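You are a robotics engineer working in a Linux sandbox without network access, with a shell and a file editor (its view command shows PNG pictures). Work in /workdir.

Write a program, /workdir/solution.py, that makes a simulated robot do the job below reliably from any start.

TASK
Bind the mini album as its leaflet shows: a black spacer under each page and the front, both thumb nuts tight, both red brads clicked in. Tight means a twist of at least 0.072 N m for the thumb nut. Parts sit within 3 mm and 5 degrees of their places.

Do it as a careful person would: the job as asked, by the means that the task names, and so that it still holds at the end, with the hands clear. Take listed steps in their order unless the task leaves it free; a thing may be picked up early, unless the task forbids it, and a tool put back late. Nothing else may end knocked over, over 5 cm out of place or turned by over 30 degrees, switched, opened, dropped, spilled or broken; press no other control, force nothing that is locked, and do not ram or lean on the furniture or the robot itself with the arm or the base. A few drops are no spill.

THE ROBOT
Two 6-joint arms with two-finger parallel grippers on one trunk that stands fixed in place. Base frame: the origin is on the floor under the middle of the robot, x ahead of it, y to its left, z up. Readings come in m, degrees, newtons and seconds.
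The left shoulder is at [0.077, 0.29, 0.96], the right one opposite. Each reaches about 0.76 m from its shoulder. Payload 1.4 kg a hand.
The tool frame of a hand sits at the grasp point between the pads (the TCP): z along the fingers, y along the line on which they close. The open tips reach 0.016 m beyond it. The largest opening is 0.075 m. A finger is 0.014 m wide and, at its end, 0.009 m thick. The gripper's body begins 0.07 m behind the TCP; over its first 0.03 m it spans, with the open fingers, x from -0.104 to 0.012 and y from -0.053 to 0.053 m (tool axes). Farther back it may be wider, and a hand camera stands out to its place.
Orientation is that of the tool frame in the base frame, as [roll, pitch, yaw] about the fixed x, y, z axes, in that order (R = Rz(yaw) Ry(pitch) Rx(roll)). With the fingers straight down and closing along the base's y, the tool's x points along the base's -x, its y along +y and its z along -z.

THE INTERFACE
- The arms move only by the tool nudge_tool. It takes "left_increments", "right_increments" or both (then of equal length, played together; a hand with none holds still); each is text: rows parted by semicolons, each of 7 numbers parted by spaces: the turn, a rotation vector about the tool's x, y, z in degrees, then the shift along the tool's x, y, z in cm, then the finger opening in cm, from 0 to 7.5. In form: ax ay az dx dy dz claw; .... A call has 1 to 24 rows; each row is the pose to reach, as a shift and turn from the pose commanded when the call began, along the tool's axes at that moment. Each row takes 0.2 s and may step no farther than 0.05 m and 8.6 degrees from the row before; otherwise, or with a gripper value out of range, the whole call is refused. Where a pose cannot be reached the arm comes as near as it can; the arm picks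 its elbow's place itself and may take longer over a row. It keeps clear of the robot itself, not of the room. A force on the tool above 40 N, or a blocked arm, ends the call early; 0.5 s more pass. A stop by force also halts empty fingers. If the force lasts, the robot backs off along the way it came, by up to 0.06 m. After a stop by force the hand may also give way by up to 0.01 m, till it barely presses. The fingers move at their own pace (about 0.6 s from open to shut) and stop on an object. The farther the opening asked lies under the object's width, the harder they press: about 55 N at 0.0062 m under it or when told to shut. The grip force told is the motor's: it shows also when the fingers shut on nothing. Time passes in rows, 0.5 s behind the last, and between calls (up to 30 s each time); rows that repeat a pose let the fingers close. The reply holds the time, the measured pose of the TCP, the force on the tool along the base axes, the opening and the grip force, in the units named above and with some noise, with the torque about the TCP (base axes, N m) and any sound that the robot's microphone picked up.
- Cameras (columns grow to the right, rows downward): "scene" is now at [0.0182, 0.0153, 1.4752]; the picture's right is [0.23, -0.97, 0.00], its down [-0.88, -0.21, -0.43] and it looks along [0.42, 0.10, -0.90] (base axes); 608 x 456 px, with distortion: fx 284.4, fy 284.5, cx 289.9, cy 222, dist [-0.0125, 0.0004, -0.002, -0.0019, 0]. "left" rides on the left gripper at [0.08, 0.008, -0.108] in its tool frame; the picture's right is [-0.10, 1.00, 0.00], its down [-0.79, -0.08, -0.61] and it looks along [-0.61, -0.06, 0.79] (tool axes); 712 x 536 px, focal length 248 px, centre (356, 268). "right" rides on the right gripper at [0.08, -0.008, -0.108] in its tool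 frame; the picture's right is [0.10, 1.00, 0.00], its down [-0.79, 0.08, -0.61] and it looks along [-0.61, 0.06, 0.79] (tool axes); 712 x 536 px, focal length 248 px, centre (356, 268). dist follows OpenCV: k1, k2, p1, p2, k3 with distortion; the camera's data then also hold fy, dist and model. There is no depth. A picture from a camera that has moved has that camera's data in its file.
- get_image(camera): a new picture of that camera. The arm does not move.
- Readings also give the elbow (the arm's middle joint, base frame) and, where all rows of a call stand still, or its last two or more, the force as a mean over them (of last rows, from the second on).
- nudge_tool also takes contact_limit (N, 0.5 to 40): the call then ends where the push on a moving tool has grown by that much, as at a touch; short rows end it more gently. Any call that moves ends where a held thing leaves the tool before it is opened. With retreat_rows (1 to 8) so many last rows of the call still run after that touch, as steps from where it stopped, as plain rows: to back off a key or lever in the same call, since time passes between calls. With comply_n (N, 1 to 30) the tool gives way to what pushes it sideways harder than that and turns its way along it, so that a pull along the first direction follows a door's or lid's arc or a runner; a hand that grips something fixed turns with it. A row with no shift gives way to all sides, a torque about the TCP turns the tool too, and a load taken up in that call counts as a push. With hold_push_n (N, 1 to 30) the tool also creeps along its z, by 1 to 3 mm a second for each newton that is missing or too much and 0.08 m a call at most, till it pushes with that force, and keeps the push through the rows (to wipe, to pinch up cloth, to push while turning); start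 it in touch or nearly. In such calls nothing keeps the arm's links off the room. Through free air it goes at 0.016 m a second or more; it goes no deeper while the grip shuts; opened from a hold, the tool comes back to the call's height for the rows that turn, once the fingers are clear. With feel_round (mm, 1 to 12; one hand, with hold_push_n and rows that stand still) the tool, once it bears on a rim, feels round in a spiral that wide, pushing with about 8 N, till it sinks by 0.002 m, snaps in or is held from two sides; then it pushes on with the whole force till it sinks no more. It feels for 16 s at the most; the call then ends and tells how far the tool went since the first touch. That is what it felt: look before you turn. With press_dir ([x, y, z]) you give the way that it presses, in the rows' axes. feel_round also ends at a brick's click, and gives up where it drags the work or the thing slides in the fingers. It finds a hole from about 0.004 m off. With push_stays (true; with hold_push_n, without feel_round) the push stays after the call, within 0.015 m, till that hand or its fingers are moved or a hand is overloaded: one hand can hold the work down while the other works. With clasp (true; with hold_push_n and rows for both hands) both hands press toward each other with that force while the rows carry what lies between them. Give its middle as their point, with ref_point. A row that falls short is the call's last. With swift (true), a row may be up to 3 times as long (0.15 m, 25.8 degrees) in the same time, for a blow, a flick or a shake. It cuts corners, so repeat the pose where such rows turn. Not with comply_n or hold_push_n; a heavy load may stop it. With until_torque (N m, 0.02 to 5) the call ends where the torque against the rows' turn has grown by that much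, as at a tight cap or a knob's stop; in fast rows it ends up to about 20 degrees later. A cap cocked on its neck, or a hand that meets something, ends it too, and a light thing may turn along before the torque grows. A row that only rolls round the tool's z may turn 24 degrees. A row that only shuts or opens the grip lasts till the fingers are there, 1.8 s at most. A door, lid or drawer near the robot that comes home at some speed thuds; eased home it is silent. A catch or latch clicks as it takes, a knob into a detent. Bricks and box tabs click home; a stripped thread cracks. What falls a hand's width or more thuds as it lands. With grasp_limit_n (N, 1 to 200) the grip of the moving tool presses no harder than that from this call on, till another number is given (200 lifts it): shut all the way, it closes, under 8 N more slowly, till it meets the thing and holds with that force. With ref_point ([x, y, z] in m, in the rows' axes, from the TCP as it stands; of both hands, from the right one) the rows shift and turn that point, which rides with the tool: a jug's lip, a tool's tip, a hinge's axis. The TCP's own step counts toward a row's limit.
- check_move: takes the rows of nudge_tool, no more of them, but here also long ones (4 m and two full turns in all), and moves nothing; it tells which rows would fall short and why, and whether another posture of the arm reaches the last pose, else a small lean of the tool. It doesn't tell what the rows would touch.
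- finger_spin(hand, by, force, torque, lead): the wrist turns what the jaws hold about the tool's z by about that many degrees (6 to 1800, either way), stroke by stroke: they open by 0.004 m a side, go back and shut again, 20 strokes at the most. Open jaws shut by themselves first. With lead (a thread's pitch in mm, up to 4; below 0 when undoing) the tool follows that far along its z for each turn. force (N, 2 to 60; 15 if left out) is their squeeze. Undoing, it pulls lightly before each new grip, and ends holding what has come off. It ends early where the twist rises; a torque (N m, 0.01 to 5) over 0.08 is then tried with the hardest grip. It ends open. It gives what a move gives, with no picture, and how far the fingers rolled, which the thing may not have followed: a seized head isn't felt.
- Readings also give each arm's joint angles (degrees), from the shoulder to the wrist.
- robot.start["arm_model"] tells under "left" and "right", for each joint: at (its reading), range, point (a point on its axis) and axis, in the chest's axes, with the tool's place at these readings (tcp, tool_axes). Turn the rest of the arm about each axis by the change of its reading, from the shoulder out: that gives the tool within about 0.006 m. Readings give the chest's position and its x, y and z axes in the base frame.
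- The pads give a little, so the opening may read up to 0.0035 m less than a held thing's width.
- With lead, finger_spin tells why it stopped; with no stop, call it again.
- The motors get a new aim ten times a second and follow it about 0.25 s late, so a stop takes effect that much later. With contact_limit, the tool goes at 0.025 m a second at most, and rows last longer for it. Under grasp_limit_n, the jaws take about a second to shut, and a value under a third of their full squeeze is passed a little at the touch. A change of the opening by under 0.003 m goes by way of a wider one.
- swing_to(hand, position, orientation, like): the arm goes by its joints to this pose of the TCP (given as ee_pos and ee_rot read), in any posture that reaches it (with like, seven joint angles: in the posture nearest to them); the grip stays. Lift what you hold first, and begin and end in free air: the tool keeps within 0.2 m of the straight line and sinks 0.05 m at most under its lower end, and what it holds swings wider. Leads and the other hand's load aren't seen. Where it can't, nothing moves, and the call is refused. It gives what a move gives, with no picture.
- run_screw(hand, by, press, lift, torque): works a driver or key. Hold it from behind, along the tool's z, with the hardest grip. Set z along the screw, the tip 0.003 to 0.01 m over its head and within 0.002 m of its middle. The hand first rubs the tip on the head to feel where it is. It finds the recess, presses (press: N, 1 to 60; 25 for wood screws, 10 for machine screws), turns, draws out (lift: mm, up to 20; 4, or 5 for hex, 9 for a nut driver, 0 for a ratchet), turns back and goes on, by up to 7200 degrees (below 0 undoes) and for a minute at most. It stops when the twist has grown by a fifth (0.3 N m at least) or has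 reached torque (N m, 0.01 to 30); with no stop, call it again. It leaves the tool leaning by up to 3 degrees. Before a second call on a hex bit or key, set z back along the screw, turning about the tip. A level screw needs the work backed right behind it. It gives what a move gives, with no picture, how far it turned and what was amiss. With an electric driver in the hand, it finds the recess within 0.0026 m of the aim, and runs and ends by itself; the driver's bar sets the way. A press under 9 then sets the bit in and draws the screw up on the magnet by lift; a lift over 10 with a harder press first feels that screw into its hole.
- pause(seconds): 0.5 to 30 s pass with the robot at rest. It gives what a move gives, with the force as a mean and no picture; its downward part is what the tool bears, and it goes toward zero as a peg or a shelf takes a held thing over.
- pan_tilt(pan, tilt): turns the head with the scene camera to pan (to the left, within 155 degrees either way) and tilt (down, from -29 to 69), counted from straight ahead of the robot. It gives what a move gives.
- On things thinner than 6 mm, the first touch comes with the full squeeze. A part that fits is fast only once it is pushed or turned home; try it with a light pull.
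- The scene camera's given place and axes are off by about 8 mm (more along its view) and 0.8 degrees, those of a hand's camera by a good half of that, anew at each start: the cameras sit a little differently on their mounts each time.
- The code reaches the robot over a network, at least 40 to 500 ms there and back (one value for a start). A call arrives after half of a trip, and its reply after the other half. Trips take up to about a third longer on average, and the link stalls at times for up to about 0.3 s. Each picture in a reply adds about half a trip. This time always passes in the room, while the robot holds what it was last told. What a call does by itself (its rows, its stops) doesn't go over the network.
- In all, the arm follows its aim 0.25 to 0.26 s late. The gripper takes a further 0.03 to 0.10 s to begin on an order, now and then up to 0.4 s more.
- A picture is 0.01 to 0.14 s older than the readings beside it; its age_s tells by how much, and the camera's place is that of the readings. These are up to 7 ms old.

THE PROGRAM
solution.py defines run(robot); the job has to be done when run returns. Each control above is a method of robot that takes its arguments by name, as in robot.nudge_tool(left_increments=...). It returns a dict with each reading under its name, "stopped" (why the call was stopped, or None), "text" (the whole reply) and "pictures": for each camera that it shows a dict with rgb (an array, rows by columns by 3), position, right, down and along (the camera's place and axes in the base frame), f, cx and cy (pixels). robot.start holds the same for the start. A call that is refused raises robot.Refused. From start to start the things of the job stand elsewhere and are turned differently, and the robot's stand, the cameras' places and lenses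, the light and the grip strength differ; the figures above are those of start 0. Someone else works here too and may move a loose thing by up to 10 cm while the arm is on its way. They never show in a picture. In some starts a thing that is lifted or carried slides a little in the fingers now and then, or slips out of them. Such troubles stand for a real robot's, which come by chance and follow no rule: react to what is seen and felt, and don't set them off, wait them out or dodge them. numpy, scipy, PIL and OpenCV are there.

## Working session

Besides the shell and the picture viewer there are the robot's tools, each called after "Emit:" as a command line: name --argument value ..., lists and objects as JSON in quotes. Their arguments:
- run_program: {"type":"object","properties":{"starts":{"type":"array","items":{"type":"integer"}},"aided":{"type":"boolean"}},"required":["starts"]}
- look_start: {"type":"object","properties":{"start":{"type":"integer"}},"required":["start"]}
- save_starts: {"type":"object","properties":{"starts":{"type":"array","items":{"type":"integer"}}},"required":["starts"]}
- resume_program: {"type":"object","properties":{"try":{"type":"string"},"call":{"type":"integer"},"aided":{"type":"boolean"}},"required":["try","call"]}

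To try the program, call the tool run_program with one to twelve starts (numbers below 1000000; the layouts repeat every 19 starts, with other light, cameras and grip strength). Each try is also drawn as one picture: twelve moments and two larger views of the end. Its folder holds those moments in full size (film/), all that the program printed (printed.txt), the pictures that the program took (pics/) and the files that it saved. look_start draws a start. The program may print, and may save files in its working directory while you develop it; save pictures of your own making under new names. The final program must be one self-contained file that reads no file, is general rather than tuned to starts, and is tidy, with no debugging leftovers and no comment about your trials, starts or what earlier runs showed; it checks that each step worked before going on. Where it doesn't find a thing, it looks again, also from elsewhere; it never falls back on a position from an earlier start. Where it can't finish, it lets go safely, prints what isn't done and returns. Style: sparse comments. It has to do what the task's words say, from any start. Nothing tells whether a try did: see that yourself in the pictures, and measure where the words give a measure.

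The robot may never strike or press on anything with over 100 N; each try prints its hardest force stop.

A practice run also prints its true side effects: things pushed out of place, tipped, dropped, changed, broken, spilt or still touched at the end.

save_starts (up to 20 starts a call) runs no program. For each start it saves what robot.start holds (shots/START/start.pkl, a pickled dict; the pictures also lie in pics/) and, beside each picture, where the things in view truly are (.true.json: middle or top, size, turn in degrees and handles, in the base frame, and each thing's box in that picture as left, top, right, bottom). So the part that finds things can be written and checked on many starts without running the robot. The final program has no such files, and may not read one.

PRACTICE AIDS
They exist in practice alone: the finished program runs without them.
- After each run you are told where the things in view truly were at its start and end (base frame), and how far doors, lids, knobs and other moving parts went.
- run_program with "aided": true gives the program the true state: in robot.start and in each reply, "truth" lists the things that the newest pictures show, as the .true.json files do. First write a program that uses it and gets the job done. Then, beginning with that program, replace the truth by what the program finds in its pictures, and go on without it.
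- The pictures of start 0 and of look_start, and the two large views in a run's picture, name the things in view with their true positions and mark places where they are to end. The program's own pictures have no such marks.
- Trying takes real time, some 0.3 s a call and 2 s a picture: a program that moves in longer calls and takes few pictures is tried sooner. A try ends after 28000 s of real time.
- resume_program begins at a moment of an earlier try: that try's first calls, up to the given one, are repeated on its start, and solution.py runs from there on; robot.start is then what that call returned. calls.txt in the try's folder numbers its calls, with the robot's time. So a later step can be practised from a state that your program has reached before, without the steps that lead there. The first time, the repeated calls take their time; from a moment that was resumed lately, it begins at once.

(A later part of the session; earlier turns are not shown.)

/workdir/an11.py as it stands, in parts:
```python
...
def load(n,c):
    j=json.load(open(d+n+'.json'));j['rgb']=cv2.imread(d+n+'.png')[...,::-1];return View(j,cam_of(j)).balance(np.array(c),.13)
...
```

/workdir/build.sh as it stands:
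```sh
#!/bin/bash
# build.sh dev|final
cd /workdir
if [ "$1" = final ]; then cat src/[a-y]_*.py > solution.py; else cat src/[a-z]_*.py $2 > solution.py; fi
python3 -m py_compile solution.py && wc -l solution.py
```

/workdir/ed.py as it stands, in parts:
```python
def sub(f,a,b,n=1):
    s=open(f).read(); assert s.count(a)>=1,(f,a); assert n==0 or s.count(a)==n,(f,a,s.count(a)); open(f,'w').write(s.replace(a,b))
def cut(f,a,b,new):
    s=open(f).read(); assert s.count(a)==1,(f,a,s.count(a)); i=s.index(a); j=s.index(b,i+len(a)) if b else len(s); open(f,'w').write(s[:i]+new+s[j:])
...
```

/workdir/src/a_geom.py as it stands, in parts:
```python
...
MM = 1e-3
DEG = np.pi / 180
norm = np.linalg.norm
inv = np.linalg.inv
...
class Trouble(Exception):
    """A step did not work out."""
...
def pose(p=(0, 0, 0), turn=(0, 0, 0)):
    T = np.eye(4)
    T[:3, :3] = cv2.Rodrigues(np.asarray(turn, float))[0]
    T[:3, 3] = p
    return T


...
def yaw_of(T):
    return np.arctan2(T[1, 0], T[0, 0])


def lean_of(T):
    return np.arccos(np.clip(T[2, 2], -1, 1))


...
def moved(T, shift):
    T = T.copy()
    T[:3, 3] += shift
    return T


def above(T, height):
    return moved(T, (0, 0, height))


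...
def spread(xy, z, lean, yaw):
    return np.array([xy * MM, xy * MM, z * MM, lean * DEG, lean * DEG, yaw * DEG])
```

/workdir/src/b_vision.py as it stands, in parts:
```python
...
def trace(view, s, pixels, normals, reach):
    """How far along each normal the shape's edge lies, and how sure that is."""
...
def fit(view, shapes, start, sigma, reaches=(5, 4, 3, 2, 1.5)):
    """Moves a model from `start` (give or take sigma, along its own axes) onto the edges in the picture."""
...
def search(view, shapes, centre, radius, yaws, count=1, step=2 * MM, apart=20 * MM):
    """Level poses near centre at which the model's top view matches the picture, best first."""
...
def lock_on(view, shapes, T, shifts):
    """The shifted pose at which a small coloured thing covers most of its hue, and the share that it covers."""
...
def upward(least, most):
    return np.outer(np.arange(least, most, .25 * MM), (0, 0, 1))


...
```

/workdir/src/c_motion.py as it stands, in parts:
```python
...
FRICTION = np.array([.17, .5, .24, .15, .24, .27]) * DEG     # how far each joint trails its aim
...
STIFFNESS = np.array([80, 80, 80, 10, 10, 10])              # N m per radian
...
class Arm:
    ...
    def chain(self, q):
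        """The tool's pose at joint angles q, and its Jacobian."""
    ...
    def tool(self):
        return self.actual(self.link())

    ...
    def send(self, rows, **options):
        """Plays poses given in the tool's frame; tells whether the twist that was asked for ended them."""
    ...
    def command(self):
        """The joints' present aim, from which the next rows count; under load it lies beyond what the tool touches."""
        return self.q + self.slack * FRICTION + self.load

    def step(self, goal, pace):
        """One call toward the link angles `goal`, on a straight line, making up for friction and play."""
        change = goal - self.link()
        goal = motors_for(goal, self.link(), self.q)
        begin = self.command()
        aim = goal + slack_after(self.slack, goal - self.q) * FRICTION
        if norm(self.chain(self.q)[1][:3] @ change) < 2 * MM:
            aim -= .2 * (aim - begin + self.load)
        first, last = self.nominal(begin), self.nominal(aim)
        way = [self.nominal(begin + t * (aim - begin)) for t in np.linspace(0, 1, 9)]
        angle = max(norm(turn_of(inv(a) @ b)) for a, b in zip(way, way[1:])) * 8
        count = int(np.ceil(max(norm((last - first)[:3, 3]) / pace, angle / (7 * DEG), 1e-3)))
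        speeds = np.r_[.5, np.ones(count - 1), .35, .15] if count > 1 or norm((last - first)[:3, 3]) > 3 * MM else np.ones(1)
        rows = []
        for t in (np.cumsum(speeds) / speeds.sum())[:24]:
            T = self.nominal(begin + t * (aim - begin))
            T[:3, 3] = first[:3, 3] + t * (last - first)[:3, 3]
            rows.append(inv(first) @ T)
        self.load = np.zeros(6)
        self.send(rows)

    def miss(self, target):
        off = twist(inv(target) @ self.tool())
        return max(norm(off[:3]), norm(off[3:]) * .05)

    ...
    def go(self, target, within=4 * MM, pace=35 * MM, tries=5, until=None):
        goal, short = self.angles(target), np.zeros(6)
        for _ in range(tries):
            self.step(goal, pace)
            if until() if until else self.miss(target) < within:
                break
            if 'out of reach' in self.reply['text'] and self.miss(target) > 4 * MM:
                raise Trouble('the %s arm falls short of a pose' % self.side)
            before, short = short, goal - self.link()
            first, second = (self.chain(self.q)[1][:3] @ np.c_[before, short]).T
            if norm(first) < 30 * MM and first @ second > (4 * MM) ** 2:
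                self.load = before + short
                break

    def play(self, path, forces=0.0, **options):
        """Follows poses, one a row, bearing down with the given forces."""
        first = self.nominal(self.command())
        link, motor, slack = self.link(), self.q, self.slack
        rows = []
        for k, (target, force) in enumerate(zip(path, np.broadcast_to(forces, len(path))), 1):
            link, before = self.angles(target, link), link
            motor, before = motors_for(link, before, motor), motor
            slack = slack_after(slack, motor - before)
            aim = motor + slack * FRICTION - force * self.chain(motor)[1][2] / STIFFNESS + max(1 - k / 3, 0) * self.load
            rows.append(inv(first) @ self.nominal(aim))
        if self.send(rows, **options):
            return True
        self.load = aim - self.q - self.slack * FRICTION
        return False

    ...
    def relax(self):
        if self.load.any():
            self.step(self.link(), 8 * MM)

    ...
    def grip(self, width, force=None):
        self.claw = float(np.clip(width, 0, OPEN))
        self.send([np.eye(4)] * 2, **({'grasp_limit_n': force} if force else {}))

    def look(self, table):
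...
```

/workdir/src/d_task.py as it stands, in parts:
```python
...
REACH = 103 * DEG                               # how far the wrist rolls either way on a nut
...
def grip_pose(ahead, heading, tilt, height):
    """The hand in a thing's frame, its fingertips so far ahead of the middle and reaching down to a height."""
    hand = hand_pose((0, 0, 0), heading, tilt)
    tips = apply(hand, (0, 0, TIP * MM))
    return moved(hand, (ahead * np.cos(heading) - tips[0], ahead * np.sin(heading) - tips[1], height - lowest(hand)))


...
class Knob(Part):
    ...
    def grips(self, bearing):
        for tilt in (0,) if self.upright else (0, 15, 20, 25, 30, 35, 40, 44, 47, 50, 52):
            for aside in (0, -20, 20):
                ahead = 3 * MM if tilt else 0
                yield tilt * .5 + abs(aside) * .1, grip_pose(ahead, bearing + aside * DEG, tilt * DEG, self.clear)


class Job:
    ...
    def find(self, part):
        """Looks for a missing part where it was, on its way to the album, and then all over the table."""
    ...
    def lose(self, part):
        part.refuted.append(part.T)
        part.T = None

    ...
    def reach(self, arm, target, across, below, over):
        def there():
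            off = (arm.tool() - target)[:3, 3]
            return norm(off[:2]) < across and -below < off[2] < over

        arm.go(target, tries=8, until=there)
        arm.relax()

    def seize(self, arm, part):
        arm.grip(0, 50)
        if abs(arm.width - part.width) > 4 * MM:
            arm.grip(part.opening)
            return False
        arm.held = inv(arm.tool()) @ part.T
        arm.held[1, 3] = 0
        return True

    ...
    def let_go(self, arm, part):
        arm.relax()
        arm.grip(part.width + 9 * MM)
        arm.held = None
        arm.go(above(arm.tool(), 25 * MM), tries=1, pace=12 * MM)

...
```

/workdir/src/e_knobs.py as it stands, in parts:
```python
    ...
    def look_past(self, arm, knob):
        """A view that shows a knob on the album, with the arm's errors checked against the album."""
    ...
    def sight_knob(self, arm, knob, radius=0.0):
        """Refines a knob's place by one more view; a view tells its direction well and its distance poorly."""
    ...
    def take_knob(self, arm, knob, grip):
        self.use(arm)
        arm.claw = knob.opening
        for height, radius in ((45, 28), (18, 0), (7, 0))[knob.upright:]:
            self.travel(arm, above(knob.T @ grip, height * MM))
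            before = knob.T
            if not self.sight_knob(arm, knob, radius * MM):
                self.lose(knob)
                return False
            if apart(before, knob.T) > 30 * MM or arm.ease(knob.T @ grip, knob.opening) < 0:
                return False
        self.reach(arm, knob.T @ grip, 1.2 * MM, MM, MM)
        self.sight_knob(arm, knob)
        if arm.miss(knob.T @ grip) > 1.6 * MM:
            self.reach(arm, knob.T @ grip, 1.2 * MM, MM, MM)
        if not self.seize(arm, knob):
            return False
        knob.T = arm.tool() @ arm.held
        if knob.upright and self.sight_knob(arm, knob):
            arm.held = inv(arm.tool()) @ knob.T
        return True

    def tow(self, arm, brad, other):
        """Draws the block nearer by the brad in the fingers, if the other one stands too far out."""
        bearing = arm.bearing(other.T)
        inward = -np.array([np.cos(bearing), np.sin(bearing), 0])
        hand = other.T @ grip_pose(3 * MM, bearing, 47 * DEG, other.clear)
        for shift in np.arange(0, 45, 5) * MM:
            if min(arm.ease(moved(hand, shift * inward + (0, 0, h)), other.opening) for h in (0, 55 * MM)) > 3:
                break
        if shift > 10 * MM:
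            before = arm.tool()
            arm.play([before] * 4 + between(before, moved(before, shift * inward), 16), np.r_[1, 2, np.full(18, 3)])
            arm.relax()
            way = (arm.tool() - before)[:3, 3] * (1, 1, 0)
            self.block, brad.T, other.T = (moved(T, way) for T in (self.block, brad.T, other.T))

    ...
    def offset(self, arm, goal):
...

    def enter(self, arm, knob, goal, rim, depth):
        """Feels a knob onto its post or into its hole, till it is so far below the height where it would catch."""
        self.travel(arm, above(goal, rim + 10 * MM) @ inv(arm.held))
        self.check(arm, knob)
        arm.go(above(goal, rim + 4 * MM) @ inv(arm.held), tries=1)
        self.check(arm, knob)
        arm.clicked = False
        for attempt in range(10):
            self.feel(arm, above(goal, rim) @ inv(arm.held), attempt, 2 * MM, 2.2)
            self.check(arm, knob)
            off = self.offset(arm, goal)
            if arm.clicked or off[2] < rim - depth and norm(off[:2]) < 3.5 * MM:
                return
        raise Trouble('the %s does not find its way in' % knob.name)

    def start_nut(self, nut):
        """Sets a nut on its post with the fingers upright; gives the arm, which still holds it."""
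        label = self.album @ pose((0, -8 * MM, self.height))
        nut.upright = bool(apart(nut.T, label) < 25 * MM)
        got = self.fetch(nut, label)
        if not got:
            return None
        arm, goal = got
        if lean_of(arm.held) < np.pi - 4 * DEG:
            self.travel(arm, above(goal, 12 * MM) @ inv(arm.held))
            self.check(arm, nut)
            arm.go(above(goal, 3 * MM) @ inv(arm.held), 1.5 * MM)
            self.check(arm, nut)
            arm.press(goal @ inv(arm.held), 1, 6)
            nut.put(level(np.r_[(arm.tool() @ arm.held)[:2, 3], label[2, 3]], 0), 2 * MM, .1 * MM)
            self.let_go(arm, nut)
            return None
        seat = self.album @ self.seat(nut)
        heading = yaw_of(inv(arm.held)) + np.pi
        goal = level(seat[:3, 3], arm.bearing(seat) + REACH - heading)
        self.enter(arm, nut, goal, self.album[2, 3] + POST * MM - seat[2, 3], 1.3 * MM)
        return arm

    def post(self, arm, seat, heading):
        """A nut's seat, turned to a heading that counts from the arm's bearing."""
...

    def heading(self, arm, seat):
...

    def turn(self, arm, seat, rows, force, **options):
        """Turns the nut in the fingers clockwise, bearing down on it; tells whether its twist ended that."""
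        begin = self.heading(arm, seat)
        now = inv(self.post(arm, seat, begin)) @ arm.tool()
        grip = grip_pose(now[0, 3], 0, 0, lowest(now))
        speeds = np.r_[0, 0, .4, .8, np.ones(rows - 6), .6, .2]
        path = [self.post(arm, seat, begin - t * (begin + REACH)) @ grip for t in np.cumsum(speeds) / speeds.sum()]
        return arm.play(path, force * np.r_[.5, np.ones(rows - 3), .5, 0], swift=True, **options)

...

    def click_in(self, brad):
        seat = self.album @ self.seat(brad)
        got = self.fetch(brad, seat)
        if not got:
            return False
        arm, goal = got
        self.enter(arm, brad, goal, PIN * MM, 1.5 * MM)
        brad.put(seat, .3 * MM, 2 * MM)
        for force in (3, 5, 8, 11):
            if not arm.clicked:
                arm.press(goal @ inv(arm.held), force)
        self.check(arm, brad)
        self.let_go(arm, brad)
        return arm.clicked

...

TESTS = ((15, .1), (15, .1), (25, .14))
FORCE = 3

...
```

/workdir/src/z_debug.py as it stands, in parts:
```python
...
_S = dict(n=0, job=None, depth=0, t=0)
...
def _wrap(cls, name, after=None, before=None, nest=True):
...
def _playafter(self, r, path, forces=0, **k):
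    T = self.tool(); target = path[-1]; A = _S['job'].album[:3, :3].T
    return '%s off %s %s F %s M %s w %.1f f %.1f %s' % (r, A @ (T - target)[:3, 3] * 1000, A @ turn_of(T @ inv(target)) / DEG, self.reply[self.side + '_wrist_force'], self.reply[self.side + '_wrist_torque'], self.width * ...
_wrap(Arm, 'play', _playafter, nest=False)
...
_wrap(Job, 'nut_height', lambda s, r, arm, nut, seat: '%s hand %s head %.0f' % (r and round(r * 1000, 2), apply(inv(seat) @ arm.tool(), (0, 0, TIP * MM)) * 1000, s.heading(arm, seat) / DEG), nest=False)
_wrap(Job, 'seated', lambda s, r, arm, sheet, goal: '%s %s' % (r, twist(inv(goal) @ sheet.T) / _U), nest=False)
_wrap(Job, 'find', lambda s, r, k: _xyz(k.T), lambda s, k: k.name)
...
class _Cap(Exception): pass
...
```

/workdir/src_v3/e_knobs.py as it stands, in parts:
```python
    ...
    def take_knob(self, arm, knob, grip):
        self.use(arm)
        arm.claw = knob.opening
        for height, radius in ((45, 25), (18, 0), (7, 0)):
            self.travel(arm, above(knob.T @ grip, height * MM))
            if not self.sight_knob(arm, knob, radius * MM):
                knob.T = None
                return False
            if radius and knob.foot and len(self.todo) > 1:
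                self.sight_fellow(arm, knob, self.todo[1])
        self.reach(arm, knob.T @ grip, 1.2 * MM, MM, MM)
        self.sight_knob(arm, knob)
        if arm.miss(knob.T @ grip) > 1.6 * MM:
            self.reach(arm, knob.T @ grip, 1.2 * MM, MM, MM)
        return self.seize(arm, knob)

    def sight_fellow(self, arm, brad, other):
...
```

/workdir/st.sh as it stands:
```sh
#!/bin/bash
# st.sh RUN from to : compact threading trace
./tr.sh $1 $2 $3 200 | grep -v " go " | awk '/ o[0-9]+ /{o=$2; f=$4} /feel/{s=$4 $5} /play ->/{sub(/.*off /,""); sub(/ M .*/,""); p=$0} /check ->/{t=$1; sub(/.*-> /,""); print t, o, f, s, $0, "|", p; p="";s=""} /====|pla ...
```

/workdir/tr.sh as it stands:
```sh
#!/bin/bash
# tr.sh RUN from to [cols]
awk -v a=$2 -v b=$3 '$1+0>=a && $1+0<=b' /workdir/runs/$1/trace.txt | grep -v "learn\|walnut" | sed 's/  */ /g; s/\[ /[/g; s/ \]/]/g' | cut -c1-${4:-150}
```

```bash
cd /workdir && for s in 1 6; do echo == $s; ./st.sh 014_start$s 0 460 | grep -v "plan" | sed 's/\[\([0-9.]*\)[0-9.]*\] \[/\1 [/' | cut -c1-112; done
```

```text
== 1
 69 bind ==== spacer call 30
89 o016 0.97  [-1.14 -11.88 14.52 -1.14 -12.81 14.57] | 
91 o017 0.9  [-1.03 -2.21 2.97 -1.03 -2.38 3.09] | 
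97 o018 0.94 2.52.5 [-1.36 -1.02 -3.99 -1.37 -0.81 -4.79] | [-1.88 -0.63 -6.09] [-0.55 0.22 0.22] F [1.8, 1.4, 1
104 o019 0.81 1.81.8 [0.8 0.6 -11.49 0.8 0.41 -11.14] | [0.22 0.97 -5.91] [-0.67 0.07 0.11] F [0.3, -0.5, 0.1]
107 o020 0.77  [0.5 0.32 -33.01 0.5 0.53 -32.78] | [0.65 0.49 -0.13] [-0.43 -0.23 0.08] F [1.0, 0.5, 0.2]
 111 seated -> True [0.55 -0.91 -0.71 -0.15 -0.4 -0.58]
 111 bind ==== blue call 54
135 o024 0.86  [0.21 -21.59 13.24 0.2 -21.62 14.25] | 
137 o025 0.81  [0.17 1.69 4.82 0.17 1.68 4.75] | 
143 o026 0.83 2.52.5 [1.78 -1.24 0.05 1.78 -1.67 -0.22] | [0.21 -1.39 -0.94] [-0.19 0.04 -0.35] F [0.2, -1.5, 1.
149 o027 0.82 1.81.8 [-2.99 -0.47 -2.88 -3.03 -1.6 -0.55] | [-0.28 -2.2 -1.03] [-0.35 0.1 -0.26] F [-1.3, -1.1, 
155 o028 0.8 3.13.1 [-1.07 -0.26 -7.92 -1.07 -0.39 -8.46] | [-1.31 -0.49 -3.62] [0.1 0.47 -0.17] F [0.5, 0.3, 0.
161 o029 0.77 2.52.5 [-0.04 0.04 -9.2 -0.05 -0.29 -9.92] | [-0.44 0.42 -1.38] [-0. 0.14 -0.31] F [5.4, 3.1, 0.4]
167 o030 0.76 1.81.8 [-0.18 -0.29 -12.7 -0.19 -0.89 -12.97] | [1.13 -1.16 -4.22] [-0.28 -0.03 -0.53] F [1.1, 1.6
172 o031 0.77  [0.55 -0.61 -27. 0.54 -0.88 -27.54] | [-0.47 -0.11 -0.44] [0.06 0.15 -0.26] F [0.1, 0.2, 0.9]
 176 seated -> True [1.93 -0.86 1.04 0.49 -0.29 -0.09]
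 176 bind ==== spacer call 87
196 o035 0.96  [-2.17 -11.99 12.95 -2.18 -12.5 13.3] | 
198 o036 0.93  [-0.04 -0.31 3.66 -0.04 -0.75 3.46] | 
205 o037 0.92 2.52.5 [-1. -0.9 -4.49 -1.01 -0.8 -5.07] | [-0.73 -1.2 -5.35] [-0.57 0.4 0.03] F [-1.8, -3.3, 0.7]
211 o038 0.78 1.81.8 [-1.26 -0.67 -6.76 -1.26 -0.69 -7.01] | [-1.45 -0.79 -2.45] [-0.58 0.17 0.17] F [-5.2, -6.0
217 o039 0.69 3.13.1 [-1.14 -0.64 -11.88 -1.15 -0.94 -12.86] | [-1.09 -0.73 -5.15] [0.03 0.5 -0.16] F [-0.7, -0.
221 o040 0.72  [0.53 -0.85 -27.26 0.53 -1.15 -27.55] | [0.58 -0.28 0.03] [-0.16 0.48 -0.34] F [-0.1, 1.4, 1.7]
 226 seated -> True [0.19 -0.45 0.24 0.29 0. -0.06]
 226 bind ==== red call 113
247 o044 0.92  [-3.28 -20.49 16.23 -3.28 -20.8 15.52] | 
249 o045 0.88  [0.22 -2.42 2.46 0.22 -2.74 2.68] | 
256 o046 0.93 2.52.5 [0.08 -0.93 -1.86 0.08 -0.21 -1.58] | [-0.81 -0.24 -3.2] [-0.08 0.15 0.44] F [0.5, -0.6, 2.
262 o047 0.89 1.81.8 [-1.26 -0.77 -6.42 -1.26 -0.53 -6.53] | [-0.61 -0.21 -1.56] [-0.29 0.11 0.37] F [5.2, 3.9, 
268 o048 0.87 3.13.1 [-0.47 -0.89 -11.77 -0.47 -0.51 -12.14] | [0.14 -1.12 -5.65] [-0.55 0.1 0.16] F [-4.5, -3.5
272 o049 0.87  [0.19 -0.71 -23.72 0.18 -0.18 -23.89] | [0.54 -0.13 0.52] [-0.25 0.29 0.32] F [-0.2, -0.4, 0.2]
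 276 seated -> True [0.32 -0.19 0.67 0.25 0.03 0.77]
 276 bind ==== spacer call 139
296 o053 0.96  [-1.62 -12.5 13.03 -1.63 -13.04 13.57] | 
299 o054 0.97  [-1.47 -0.75 4.44 -1.47 -0.35 4.33] | 
305 o055 0.84 2.52.5 [-0.51 -1.14 -4.45 -0.51 -1.3 -5.18] | [-2.19 -1.24 -5.9] [-0.55 0.38 0.05] F [-5.0, -6.9, 
311 o056 0.8 1.81.8 [-1.28 -0.93 -6.08 -1.28 -1.11 -6.7] | [0.52 -0.68 -1.35] [-0.11 0.23 -0.17] F [0.6, 0.3, 2.
318 o057 0.81 3.13.1 [0.37 -0.85 -6.9 0.37 -0.73 -6.81] | [0.53 -1.15 -0.66] [-0.05 0.13 0.05] F [-2.4, -1.3, 2.
324 o058 0.8 2.52.5 [-0.46 -0.77 -5.59 -0.46 -0.62 -6.29] | [-1.06 -0.2 0.83] [0.01 0.45 0.07] F [4.7, 5.0, 0.8]
330 o059 0.73 1.81.8 [-0.3 -1.04 -11.2 -0.3 -1.22 -11.17] | [0.65 -1.21 -5.29] [-0.62 0.21 -0.08] F [1.6, 2.5, 0
334 o060 0.78  [0.35 -0.6 -20.54 0.35 -0.66 -20.61] | [-0.58 -0.41 -0.27] [-0.42 0.22 -0.13] F [1.0, 0.8, 0.6]
 338 seated -> True [0.77 -0.04 -0.54 -0.43 -0.54 0.1]
 338 bind ==== cream call 169
364 o064 0.71  [0.51 -18.94 17.11 0.51 -18.99 16.82] | 
367 o065 0.75  [0.13 -1.25 0.96 0.13 -1.41 1.65] | 
374 o066 0.73 2.52.5 [1.99 -0.68 1.74 1.9 -1.29 -2.06] | [-1.4 -0.99 -0.55] [-0.18 0.04 0.05] F [-1.5, -1.6, 1.4
381 o067 0.75 1.81.8 [-2.39 -0.31 -0.25 -2.4 -0.22 1.07] | [-0.84 -0.54 0.64] [-0.06 -0.41 0.02] F [2.5, 1.6, 1.
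388 o068 0.74 3.13.1 [-0.94 -0.45 -0.79 -0.94 -0.6 -1.11] | [-0.96 -1.37 -2.01] [-0.11 0.02 -0.15] F [-0.6, 0.9,
395 o069 0.73 2.52.5 [-0.16 -0.26 -8.61 -0.16 -0.53 -9.02] | [-0.86 -0.69 -3.49] [-0.28 -0.14 -0.21] F [0.8, 2.7
402 o070 0.75 1.81.8 [0.25 -0.08 -11.93 0.25 -0.68 -11.8] | [1.2 -0.14 -2.83] [-0.27 -0.3 -0.52] F [1.2, 1.5, -0
407 o071 0.73  [-0.46 -0.26 -17.07 -0.46 -0.27 -16.68] | [-0.4 -0.11 1.18] [-0.29 -0.21 -0.04] F [-1.3, 0.3, 0.6
 413 seated -> True [-3.77 -0.5 1.17 -0.04 0.58 0.03]
 413 bind ==== spacer call 203
432 o075 0.95  [2.1 -11.94 13.59 2.09 -12.99 13.31] | 
435 o076 0.96  [-2.25 -0.5 2.78 -2.25 -0.66 2.35] | 
442 o077 0.96 2.52.5 [1.53 -2.03 0.25 1.53 -1.46 -0.05] | [-0.9 -1.82 -0.89] [0.16 0.02 0.77] F [-0.3, -1.9, 2.0
448 o078 0.93 1.81.8 [-2.74 -1.42 0.07 -2.74 -0.7 -0.22] | [-0.69 -1.63 -0.67] [-0.26 0.18 0.43] F [1.3, -0.1, 0
== 6
 72 bind ==== spacer call 26
100 o016 0.95  [-0.89 -13.16 11.85 -0.89 -13.59 12.17] | 
102 o017 0.94  [1.06 0.3 3.05 1.06 -0.12 2.99] | 
109 o018 0.92 2.52.5 [-2.58 -1.16 -1.51 -2.59 -0.72 -2.79] | [-1.58 -0.97 -4.28] [-0.33 0.24 0.13] F [-0.5, -0.6
116 o019 0.74 1.71.7 [-1.15 -0.7 -9.27 -1.16 -0.55 -7.99] | [-1.43 -1.01 -3.92] [-0.21 0.21 0.24] F [-0.5, -1.2,
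123 o020 0.81 3.13.1 [-2.57 -0.82 -12.09 -2.59 -1.06 -14.08] | [-2.31 -0.96 -4.74] [-0.06 0.38 0.03] F [-1.7, -1
127 o021 0.79  [0.69 0.12 -34.11 0.69 0.06 -34.02] | [0.16 -0.04 0.12] [-0.12 0.59 -0.11] F [-0.4, 0.8, 1.0]
 132 seated -> True [0.11 0.52 0.74 -0.04 0.2 -0.22]
 132 bind ==== blue call 55
162 o025 0.97  [-1.42 -21.74 12.89 -1.42 -21.62 12.62] | 
164 o026 0.97  [-1.35 0.25 4.53 -1.35 0.16 4.42] | 
171 o027 0.94 2.52.5 [-1.97 -0.16 -3.89 -1.98 -0.16 -5.22] | [-1.63 1.27 -6.47] [0.28 1.01 0.06] F [1.5, -1.4, -
178 o028 0.92 1.71.7 [-1.8 0.73 -8.58 -1.81 0.77 -9.7] | [-2.29 -0.2 -4.72] [0.13 0.74 0.05] F [0.0, -1.4, -1.4]
184 o029 0.89 3.13.1 [-1.44 0.66 -13.2 -1.45 0.59 -14.45] | [-1.48 0.72 -4.82] [0.17 0.6 -0.] F [-1.9, 0.6, 0.5]
189 o030 0.92  [-0.22 0.33 -29.02 -0.22 -0.1 -29.44] | [-0.11 0.02 0.22] [0.02 0.34 -0.25] F [-0.7, -0.1, 1.1]
 194 seated -> True [-0.57 0.2 2.55 0.45 0.47 -0.27]
 194 bind ==== spacer call 82
220 o034 0.93  [0.85 -13.21 14.84 0.85 -13.54 15.03] | 
223 o035 0.95  [-0.47 0.1 1.45 -0.47 -0.09 1.48] | 
230 o036 0.91 2.52.5 [-1.74 0.42 -1.98 -1.74 0.14 -3.08] | [-1.61 0.35 -3.26] [0.01 0.68 -0.04] F [2.2, -3.0, -3
237 o037 0.86 1.71.7 [-2. 0.7 -5.11 -2. 0.92 -6.19] | [-1.69 1.37 -1.64] [0.08 0.48 0.24] F [-1.0, -0.2, -0.4]
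244 o038 0.82 3.13.1 [-2.01 1.08 -7.52 -2.01 1.4 -8.26] | [-1.9 0.85 -2.36] [0.08 0.36 0.32] F [-1.8, 0.6, -0.5]
250 o039 0.77 2.52.5 [-2.79 0.74 -9.2 -2.8 0.99 -10.31] | [-1.84 0.03 -2.42] [-0.01 0.52 0.22] F [0.2, 1.6, -0.4
257 o040 0.8 1.71.7 [-1.99 -0.16 -11.22 -1.99 0.34 -11.43] | [-2.74 -0.05 -2.03] [0.12 0.49 0.28] F [-0.4, 1.9, 
261 o041 0.81  [-0.38 -0.92 -26.7 -0.38 -1.03 -26.47] | [-0.08 -1.19 2.34] [0.24 0.01 0.03] F [-0.1, 0.6, 0.8]
 266 seated -> True [-0.59 -0.84 1.41 0.04 -0.29 0.17]
 266 bind ==== red call 114
298 o045 0.96  [0.38 -20.73 14.99 0.37 -21.11 15.72] | 
300 o046 0.94  [-0.14 -0.18 2.53 -0.14 -0.45 3.07] | 
307 o047 0.96 2.52.5 [0.82 -0.68 1.29 0.64 -1.43 -4.06] | [-0.99 -0.62 -2.52] [-0.09 0.32 -0.04] F [-0.7, -1.3, 
314 o048 0.92 1.71.7 [-0.04 0.04 -9.35 -0.06 -0.18 -7.74] | [0.62 -0.3 -3.1] [-0.04 -0.37 -0.15] F [1.0, 1.0, 0.
321 o049 0.89 3.13.1 [-0.47 -0.3 -11.37 -0.47 -0.66 -11.62] | [0.11 -1. -3.02] [-0.17 0.17 -0.34] F [-3.0, -2.8,
325 o050 0.86  [0.58 -0.5 -22.74 0.56 -0.59 -21.3] | [0.5 0.3 0.35] [0.25 0.2 -0.21] F [0.1, -0.4, 1.6]
 330 seated -> True [-0.73 -1.32 1.93 -0.4 -0.07 -0.22]
 330 bind ==== spacer call 143
355 o054 0.96  [-2.45 -11.57 15.14 -2.45 -11.93 14.96] | 
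358 o055 0.96  [-0.65 -0.9 4. -0.65 -0.89 3.29] | 
364 o056 0.89 2.52.5 [-0.87 -0.75 -4.52 -0.87 -1.08 -4.94] | [-0.97 -1.15 -5.4] [-0.49 0.33 -0.3] F [-1.1, -2.5,
371 o057 0.78 1.71.7 [-0.29 -0.49 -9.66 -0.29 -0.85 -9.66] | [-0.19 -0.16 -4.44] [-0.43 0.11 -0.22] F [4.6, 5.8,
378 o058 0.8 3.13.1 [-0.9 -0.94 -13.66 -0.91 -1.2 -14.55] | [-1.17 -1.47 -6.15] [-0.55 0.32 -0.17] F [-4.7, -5.7
382 o059 0.83  [-0.27 -0.2 -21.62 -0.27 -0.87 -22.04] | [0.17 0.2 -0.1] [-0.2 0.32 -0.53] F [1.1, 0.8, 2.4]
 388 seated -> True [-0.27 -0.09 0.65 -0.13 -0.31 -0.18]
 388 bind ==== cream call 170
413 o063 0.81  [-0.09 -20.96 15.54 -0.09 -21.06 15.66] | 
416 o064 0.81  [1.01 -0.76 2.49 1.01 -1.03 2.81] | 
422 o065 0.82 2.52.5 [-0.25 -1.03 0.5 -0.32 -1.25 -2.67] | [-0.28 -1.29 -3.54] [-0.52 0.19 -0.01] F [-0.2, -1.1,
429 o066 0.8 1.71.7 [-0.25 -1.36 -9.97 -0.27 -0.98 -8.24] | [-0.44 -0.59 -4.25] [-0.16 -0.46 0.12] F [0.7, 0.6, 
436 o067 0.8 3.13.1 [-0.87 -1.56 -12.98 -0.87 -1.56 -13.04] | [-1.26 -1.67 -4.46] [-0.62 0.18 -0.06] F [-3.3, -2
440 o068 0.82  [-0.66 -1.44 -19.08 -0.66 -1.4 -19.31] | [-0.9 -0.71 0.81] [-0.43 0.19 -0.03] F [-0.1, -1.2, 0.8]
 446 seated -> True [-1.04 -0.77 2.33 0.25 0.3 0.11]
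 446 bind ==== spacer call 197
```

```bash
cd /workdir && cat > an56.py <<'E'
import glob,re,numpy as np
F=[]
for f in glob.glob('runs/01[34]_*/trace.txt'):
    for l in open(f):
        m=re.search(r'go -> \[(.*?)\] x(\d+) off \[(.*?)\] .* F \[(.*?)\]',l)
        if m:
            p=np.array(m[1].split(),float);off=np.array(m[3].split(),float);Fv=np.array(m[4].split(','),float)
            F.append((*p,int(m[2]),*off,*Fv,f,l.split()[0]))
A=np.array([f[:10] for f in F],float)
print(len(A),np.percentile(A[:,9],[.1,1,5,50,95,99,99.9]))
hi=A[:,2]>850
print('high',np.percentile(A[hi,9],[0,1,50,99,100]))
for f in F:
    if f[9]>6.5: print(f[10][5:-10],f[11],f[:4],f[4:7],f[7:10])
E
python3 an56.py | sed 's/np.float64//g' | head -40 | cut -c1-170
```

```text
1960 [-4.7082 -3.3    -2.2    -0.3     1.5     2.9    20.4738]
high [-4.2   -3.5   -0.4    2.327  3.1  ]
014_start3 114 ((379.0), (-23.0), (790.0), 8) ((0.23), (0.15), (2.1)) ((-2.7), (2.3), (16.2))
014_start3 125 ((379.0), (-23.0), (790.0), 8) ((-0.06), (0.49), (1.54)) ((-5.5), (2.8), (27.5))
014_start3 129 ((386.0), (-29.0), (804.0), 1) ((0.96), (0.59), (-10.9)) ((-4.3), (0.4), (22.2))
014_start5 109 ((373.0), (-37.0), (778.0), 8) ((0.51), (0.11), (1.39)) ((0.0), (-0.1), (6.6))
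014_start5 115 ((373.0), (-37.0), (778.0), 5) ((0.43), (-0.15), (0.94)) ((-0.8), (-0.1), (11.2))
013_start8 651 ((291.0), (142.0), (772.0), 8) ((-0.05), (-0.58), (0.98)) ((-2.5), (1.6), (9.8))
014_start15 104 ((370.0), (-39.0), (794.0), 8) ((-0.13), (-0.6), (1.68)) ((-5.0), (-3.3), (15.1))
014_start15 109 ((370.0), (-39.0), (794.0), 3) ((2.58), (2.14), (2.52)) ((-3.0), (-2.7), (20.4))
014_start15 114 ((376.0), (-36.0), (804.0), 2) ((-0.13), (0.23), (-11.05)) ((0.3), (-1.8), (9.5))
```

```bash
cd /workdir && python3 - <<'X'
from ed import *
sub(C,'''            if until() if until else self.miss(target) < within:
                break
''','''            push = self.reply[self.side + '_wrist_force'][2]
            if push > 5.5:
                self.load = self.bearing_down(self.q, push)
            if push > 5.5 or (until() if until else self.miss(target) < within):
                break
''')
sub(C,'''    def step(self, goal, pace):''','''    def bearing_down(self, q, force):
        """How far the joints' aim has to lie beyond q for a downward push."""
        return -force * self.chain(q)[1][2] / STIFFNESS

    def step(self, goal, pace):''')
sub(C,"slack * FRICTION - force * self.chain(motor)[1][2] / STIFFNESS + max","slack * FRICTION + self.bearing_down(motor, force) + max")
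sub(C,'''        if self.load.any():
''','''        if norm(self.chain(self.q)[1][:3] @ self.load) > MM:
''')
sub(C,'''        self.send([np.eye(4)] * 2, **({'grasp_limit_n': force} if force else {}))
''','''        aim = self.command()
        self.send([np.eye(4)] * 2, **({'grasp_limit_n': force} if force else {}))
        self.load += aim - self.command()
''')
sub(D,'''        for tilt in (0,) if self.upright else (0, 15, 20, 25, 30, 35, 40, 44, 47, 50, 52):
            for aside in (0, -20, 20):
''','''        for tilt in (0,) if self.upright else (0, 15, 20, 25, 30, 35, 40, 44, 47, 50, 52):
            for aside in (REACH / DEG - 4,) if self.upright else (0, -20, 20):
''')
sub(D,'''        arm.grip(0, 50)
        if abs(arm.width - part.width) > 4 * MM:
''','''        before = arm.tool()
        arm.grip(0, 50)
        if abs(arm.width - part.width) > 4 * MM or abs((arm.tool() - before)[2, 3]) > 1.5 * MM:
''')
sub(E,'''        if not self.seize(arm, knob):
            return False
        knob.T = arm.tool() @ arm.held
        if knob.upright and self.sight_knob(arm, knob):
            arm.held = inv(arm.tool()) @ knob.T
        return True
''','''        return self.seize(arm, knob)
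''')
sub(E,"label = self.album @ pose((0, -8 * MM, self.height))","label = self.album @ pose((.4 * nut.place[0], -7 * MM, self.height))")
sub(E,"        if lean_of(arm.held) < np.pi - 4 * DEG:\n","        if not nut.upright:\n")
sub(E,"seat[2, 3], 1.3 * MM)","seat[2, 3], 2.2 * MM)")
sub(E,"norm(off[:2]) < 3.5 * MM:","norm(off[:2]) < 2.5 * MM:")
cut(E,'    def turn(self','    def click_in','''    def turn(self, arm, seat, angle, rows, trim, **options):
        """Turns the nut in the fingers clockwise, bearing lightly on it; tells whether its twist ended that."""
        begin = self.heading(arm, seat)
        grip = inv(self.post(arm, seat, begin)) @ arm.tool()
        angle = min(angle, begin + REACH)
        speeds = np.r_[0, .4, .8, np.ones(rows - 5), .6, .2]
        path = [moved(self.post(arm, seat, begin - t * angle) @ grip, t * trim) for t in np.cumsum(speeds) / speeds.sum()]
        stopped = arm.play(path, FORCE, swift=True, **options)
        trim[:2] += 0 if stopped else .6 * (arm.tool() - path[-1])[:2, 3].clip(-3 * MM, 3 * MM)
        return stopped

    def turn_back(self, arm, nut, seat, trim):
        """Rolls the open fingers back round the nut, and tells how high it stands."""
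        begin = self.heading(arm, seat)
        speeds = np.r_[.3, np.ones(10), .5, .15]
        heights = np.r_[np.full(10, 8), 7, 6, 5.5] * MM
        arm.play([moved(self.post(arm, seat, begin + t * (REACH - begin)) @ grip_pose(0, 0, 0, h), t * trim)
                  for t, h in zip(np.cumsum(speeds) / speeds.sum(), heights)], swift=True)
        height = self.nut_height(arm, nut, seat)
        target = self.post(arm, seat, REACH) @ grip_pose(0, 0, 0, 5.5 * MM)
        off = (arm.tool() - target)[:3, 3]
        trim -= .3 * off.clip(-3 * MM, 3 * MM)
        if norm(off[:2]) > 2 * MM or abs(off[2]) > 2.5 * MM:
            self.reach(arm, target, 2 * MM, 2.5 * MM, 2.5 * MM)
        return height

    def nut_height(self, arm, nut, seat):
        """How far a nut on its post stands over the front; None if it is not there."""
        view = self.look_past(arm, nut)
        guess, share = lock_on(view, nut.shapes, seat, upward(-2 * MM, 11 * MM))
        found = fit(view, nut.shapes, guess, spread(.15, 1, .3, .1), (3, 2, 1.5))
        if share < .6:
            return None
        nut.T = above(seat, found.T[2, 3] - seat[2, 3])
        return nut.T[2, 3] - seat[2, 3]

    def screw_on(self, nut):
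        seat = self.album @ self.seat(nut)
        arm = self.start_nut(nut)
        if not arm:
            return False
        forth, back = np.zeros((2, 3))
        nut.started, nut.T = True, above(seat, self.offset(arm, seat)[2])
        self.turn(arm, seat, 2 * REACH, 22, forth)
        arm.held = None
        tests = list(TESTS)
        for stroke in range(24):
            arm.grip(nut.opening)
            height = self.turn_back(arm, nut, seat, back)
            if height is None:
                nut.started = False
                self.lose(nut)
                raise Trouble('the nut is not on its post')
            arm.grip(0, tests[0][0] if height < 1.3 * MM else WEAK[0])
            if height < 1.3 * MM and self.turn(arm, seat, 15 * DEG, 24, np.zeros(3), until_torque=tests[0][1]):
                tests.pop(0)
                if not tests:
                    self.let_go(arm, nut)
                    self.nut_height(arm, nut, seat)
                    return True
                continue
            self.turn(arm, seat, 2 * REACH, 20, forth, grasp_limit_n=WEAK[0], until_torque=WEAK[1])
        raise Trouble('the nut does not get tight')

''')
sub(E,"TESTS = ((15, .1), (15, .1), (25, .14))\nFORCE = 3","TESTS = ((30, .09),)\nWEAK = 12, .045\nFORCE = 1.3")
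sub(D,'''        arm.relax()
        arm.grip(part.width + 9 * MM)''','''        if part.name != 'nut' or not part.started:
            arm.relax()
        arm.grip(part.width + 9 * MM)''')
sub(Z,"    return '%s off %s %s F %s M %s w %.1f f %.1f %s' % (r, A @","    _S['yaw'] = yaw_of(T)\n    return '%s off %s %s F %s M %s w %.1f f %.1f %s' % (r, A @")
sub(Z,"_wrap(Job, 'seated'","_wrap(Job, 'turn', lambda s, r, arm, seat, a, *b, **k: '%s a %.0f head %.1f g %s' % (r, a / DEG, s.heading(arm, seat) / DEG, arm.reply[arm.side + '_grip_force']), nest=False)\n_wrap(Job, 'seated'")
X
cat > x2.py <<'E'

_KEYS = {0: [13.4,64.4], 1: [-1,64.1], 2: [6.9,62.8], 3: [7.5,63.6], 4: [10.5,63.4], 5: [-1.2,63.4], 6: [-1.7,64.5], 7: [.8,64], 8: [1.1,63.1], 9: [.8,63.9], 10: [8.2,63.9], 11: [.5,64.6], 12: [-2,64.1], 13: [11.2,61.4], 14: [8.1,63.2], 15: [5.1,63.9], 16: [12.4,64.1], 17: [6.6,63.3], 18: [11.7,63.5]}
def _patch(job, start):
    global TESTS, FORCE, WEAK
    k = min(_KEYS, key=lambda k: norm(np.subtract(_KEYS[k], start['head pan, tilt'])))
    _S['cap'] = 390
    job.todo = job.todo[10:11] if k % 2 else job.todo[11:12]
    job.height = 3.7 * MM
    job.seat = lambda part: pose((*part.place, 31 * MM))
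    n = [0, 1, 2, 3, 4, 5, 6, 7, 8, 9, 10, 14].index(k)
    WEAK = ((10, .03), (15, .045), (20, .06))[n % 3]
    TESTS = (((25, .08), (35, .15), (55, .25), (55, .4)), ((35, .09), (55, .15), (55, .25), (55, .4)), ((55, .09), (55, .15), (55, .25), (55, .4)), ((30, .09), (30, .09), (30, .12)))[n // 3]
    print(WEAK, TESTS[0])
    job.find = lambda part: (_ for _ in ()).throw(_Cap()) if len(part.refuted) > 1 or job.vacant else Job.find(job, part)
    _sn = job.start_nut
    def start_nut(nut):
        if job.vacant: raise _Cap()
        r = _sn(nut)
        if r: job.vacant = [1]
        return r
    job.start_nut = start_nut
E
./build.sh dev x2.py && python3 lint.py; sed -n '/def start_nut/,/def post/p' src/e_knobs.py
```

```text
1711 solution.py
unused globals ['_time', 'run']
unknown attrs {'score'}
unused methods {'__getattr__'} unused attrs set()
    def start_nut(self, nut):
        """Sets a nut on its post with the fingers upright; gives the arm, which still holds it."""
        label = self.album @ pose((.4 * nut.place[0], -7 * MM, self.height))
        nut.upright = bool(apart(nut.T, label) < 25 * MM)
        got = self.fetch(nut, label)
        if not got:
            return None
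        arm, goal = got
        if not nut.upright:
            self.travel(arm, above(goal, 12 * MM) @ inv(arm.held))
            self.check(arm, nut)
            arm.go(above(goal, 3 * MM) @ inv(arm.held), 1.5 * MM)
            self.check(arm, nut)
            arm.press(goal @ inv(arm.held), 1, 6)
            nut.put(level(np.r_[(arm.tool() @ arm.held)[:2, 3], label[2, 3]], 0), 2 * MM, .1 * MM)
            self.let_go(arm, nut)
            return None
        seat = self.album @ self.seat(nut)
        heading = yaw_of(inv(arm.held)) + np.pi
        goal = level(seat[:3, 3], arm.bearing(seat) + REACH - heading)
        self.enter(arm, nut, goal, self.album[2, 3] + POST * MM - seat[2, 3], 2.2 * MM)
        return arm

    def post(self, arm, seat, heading):
```

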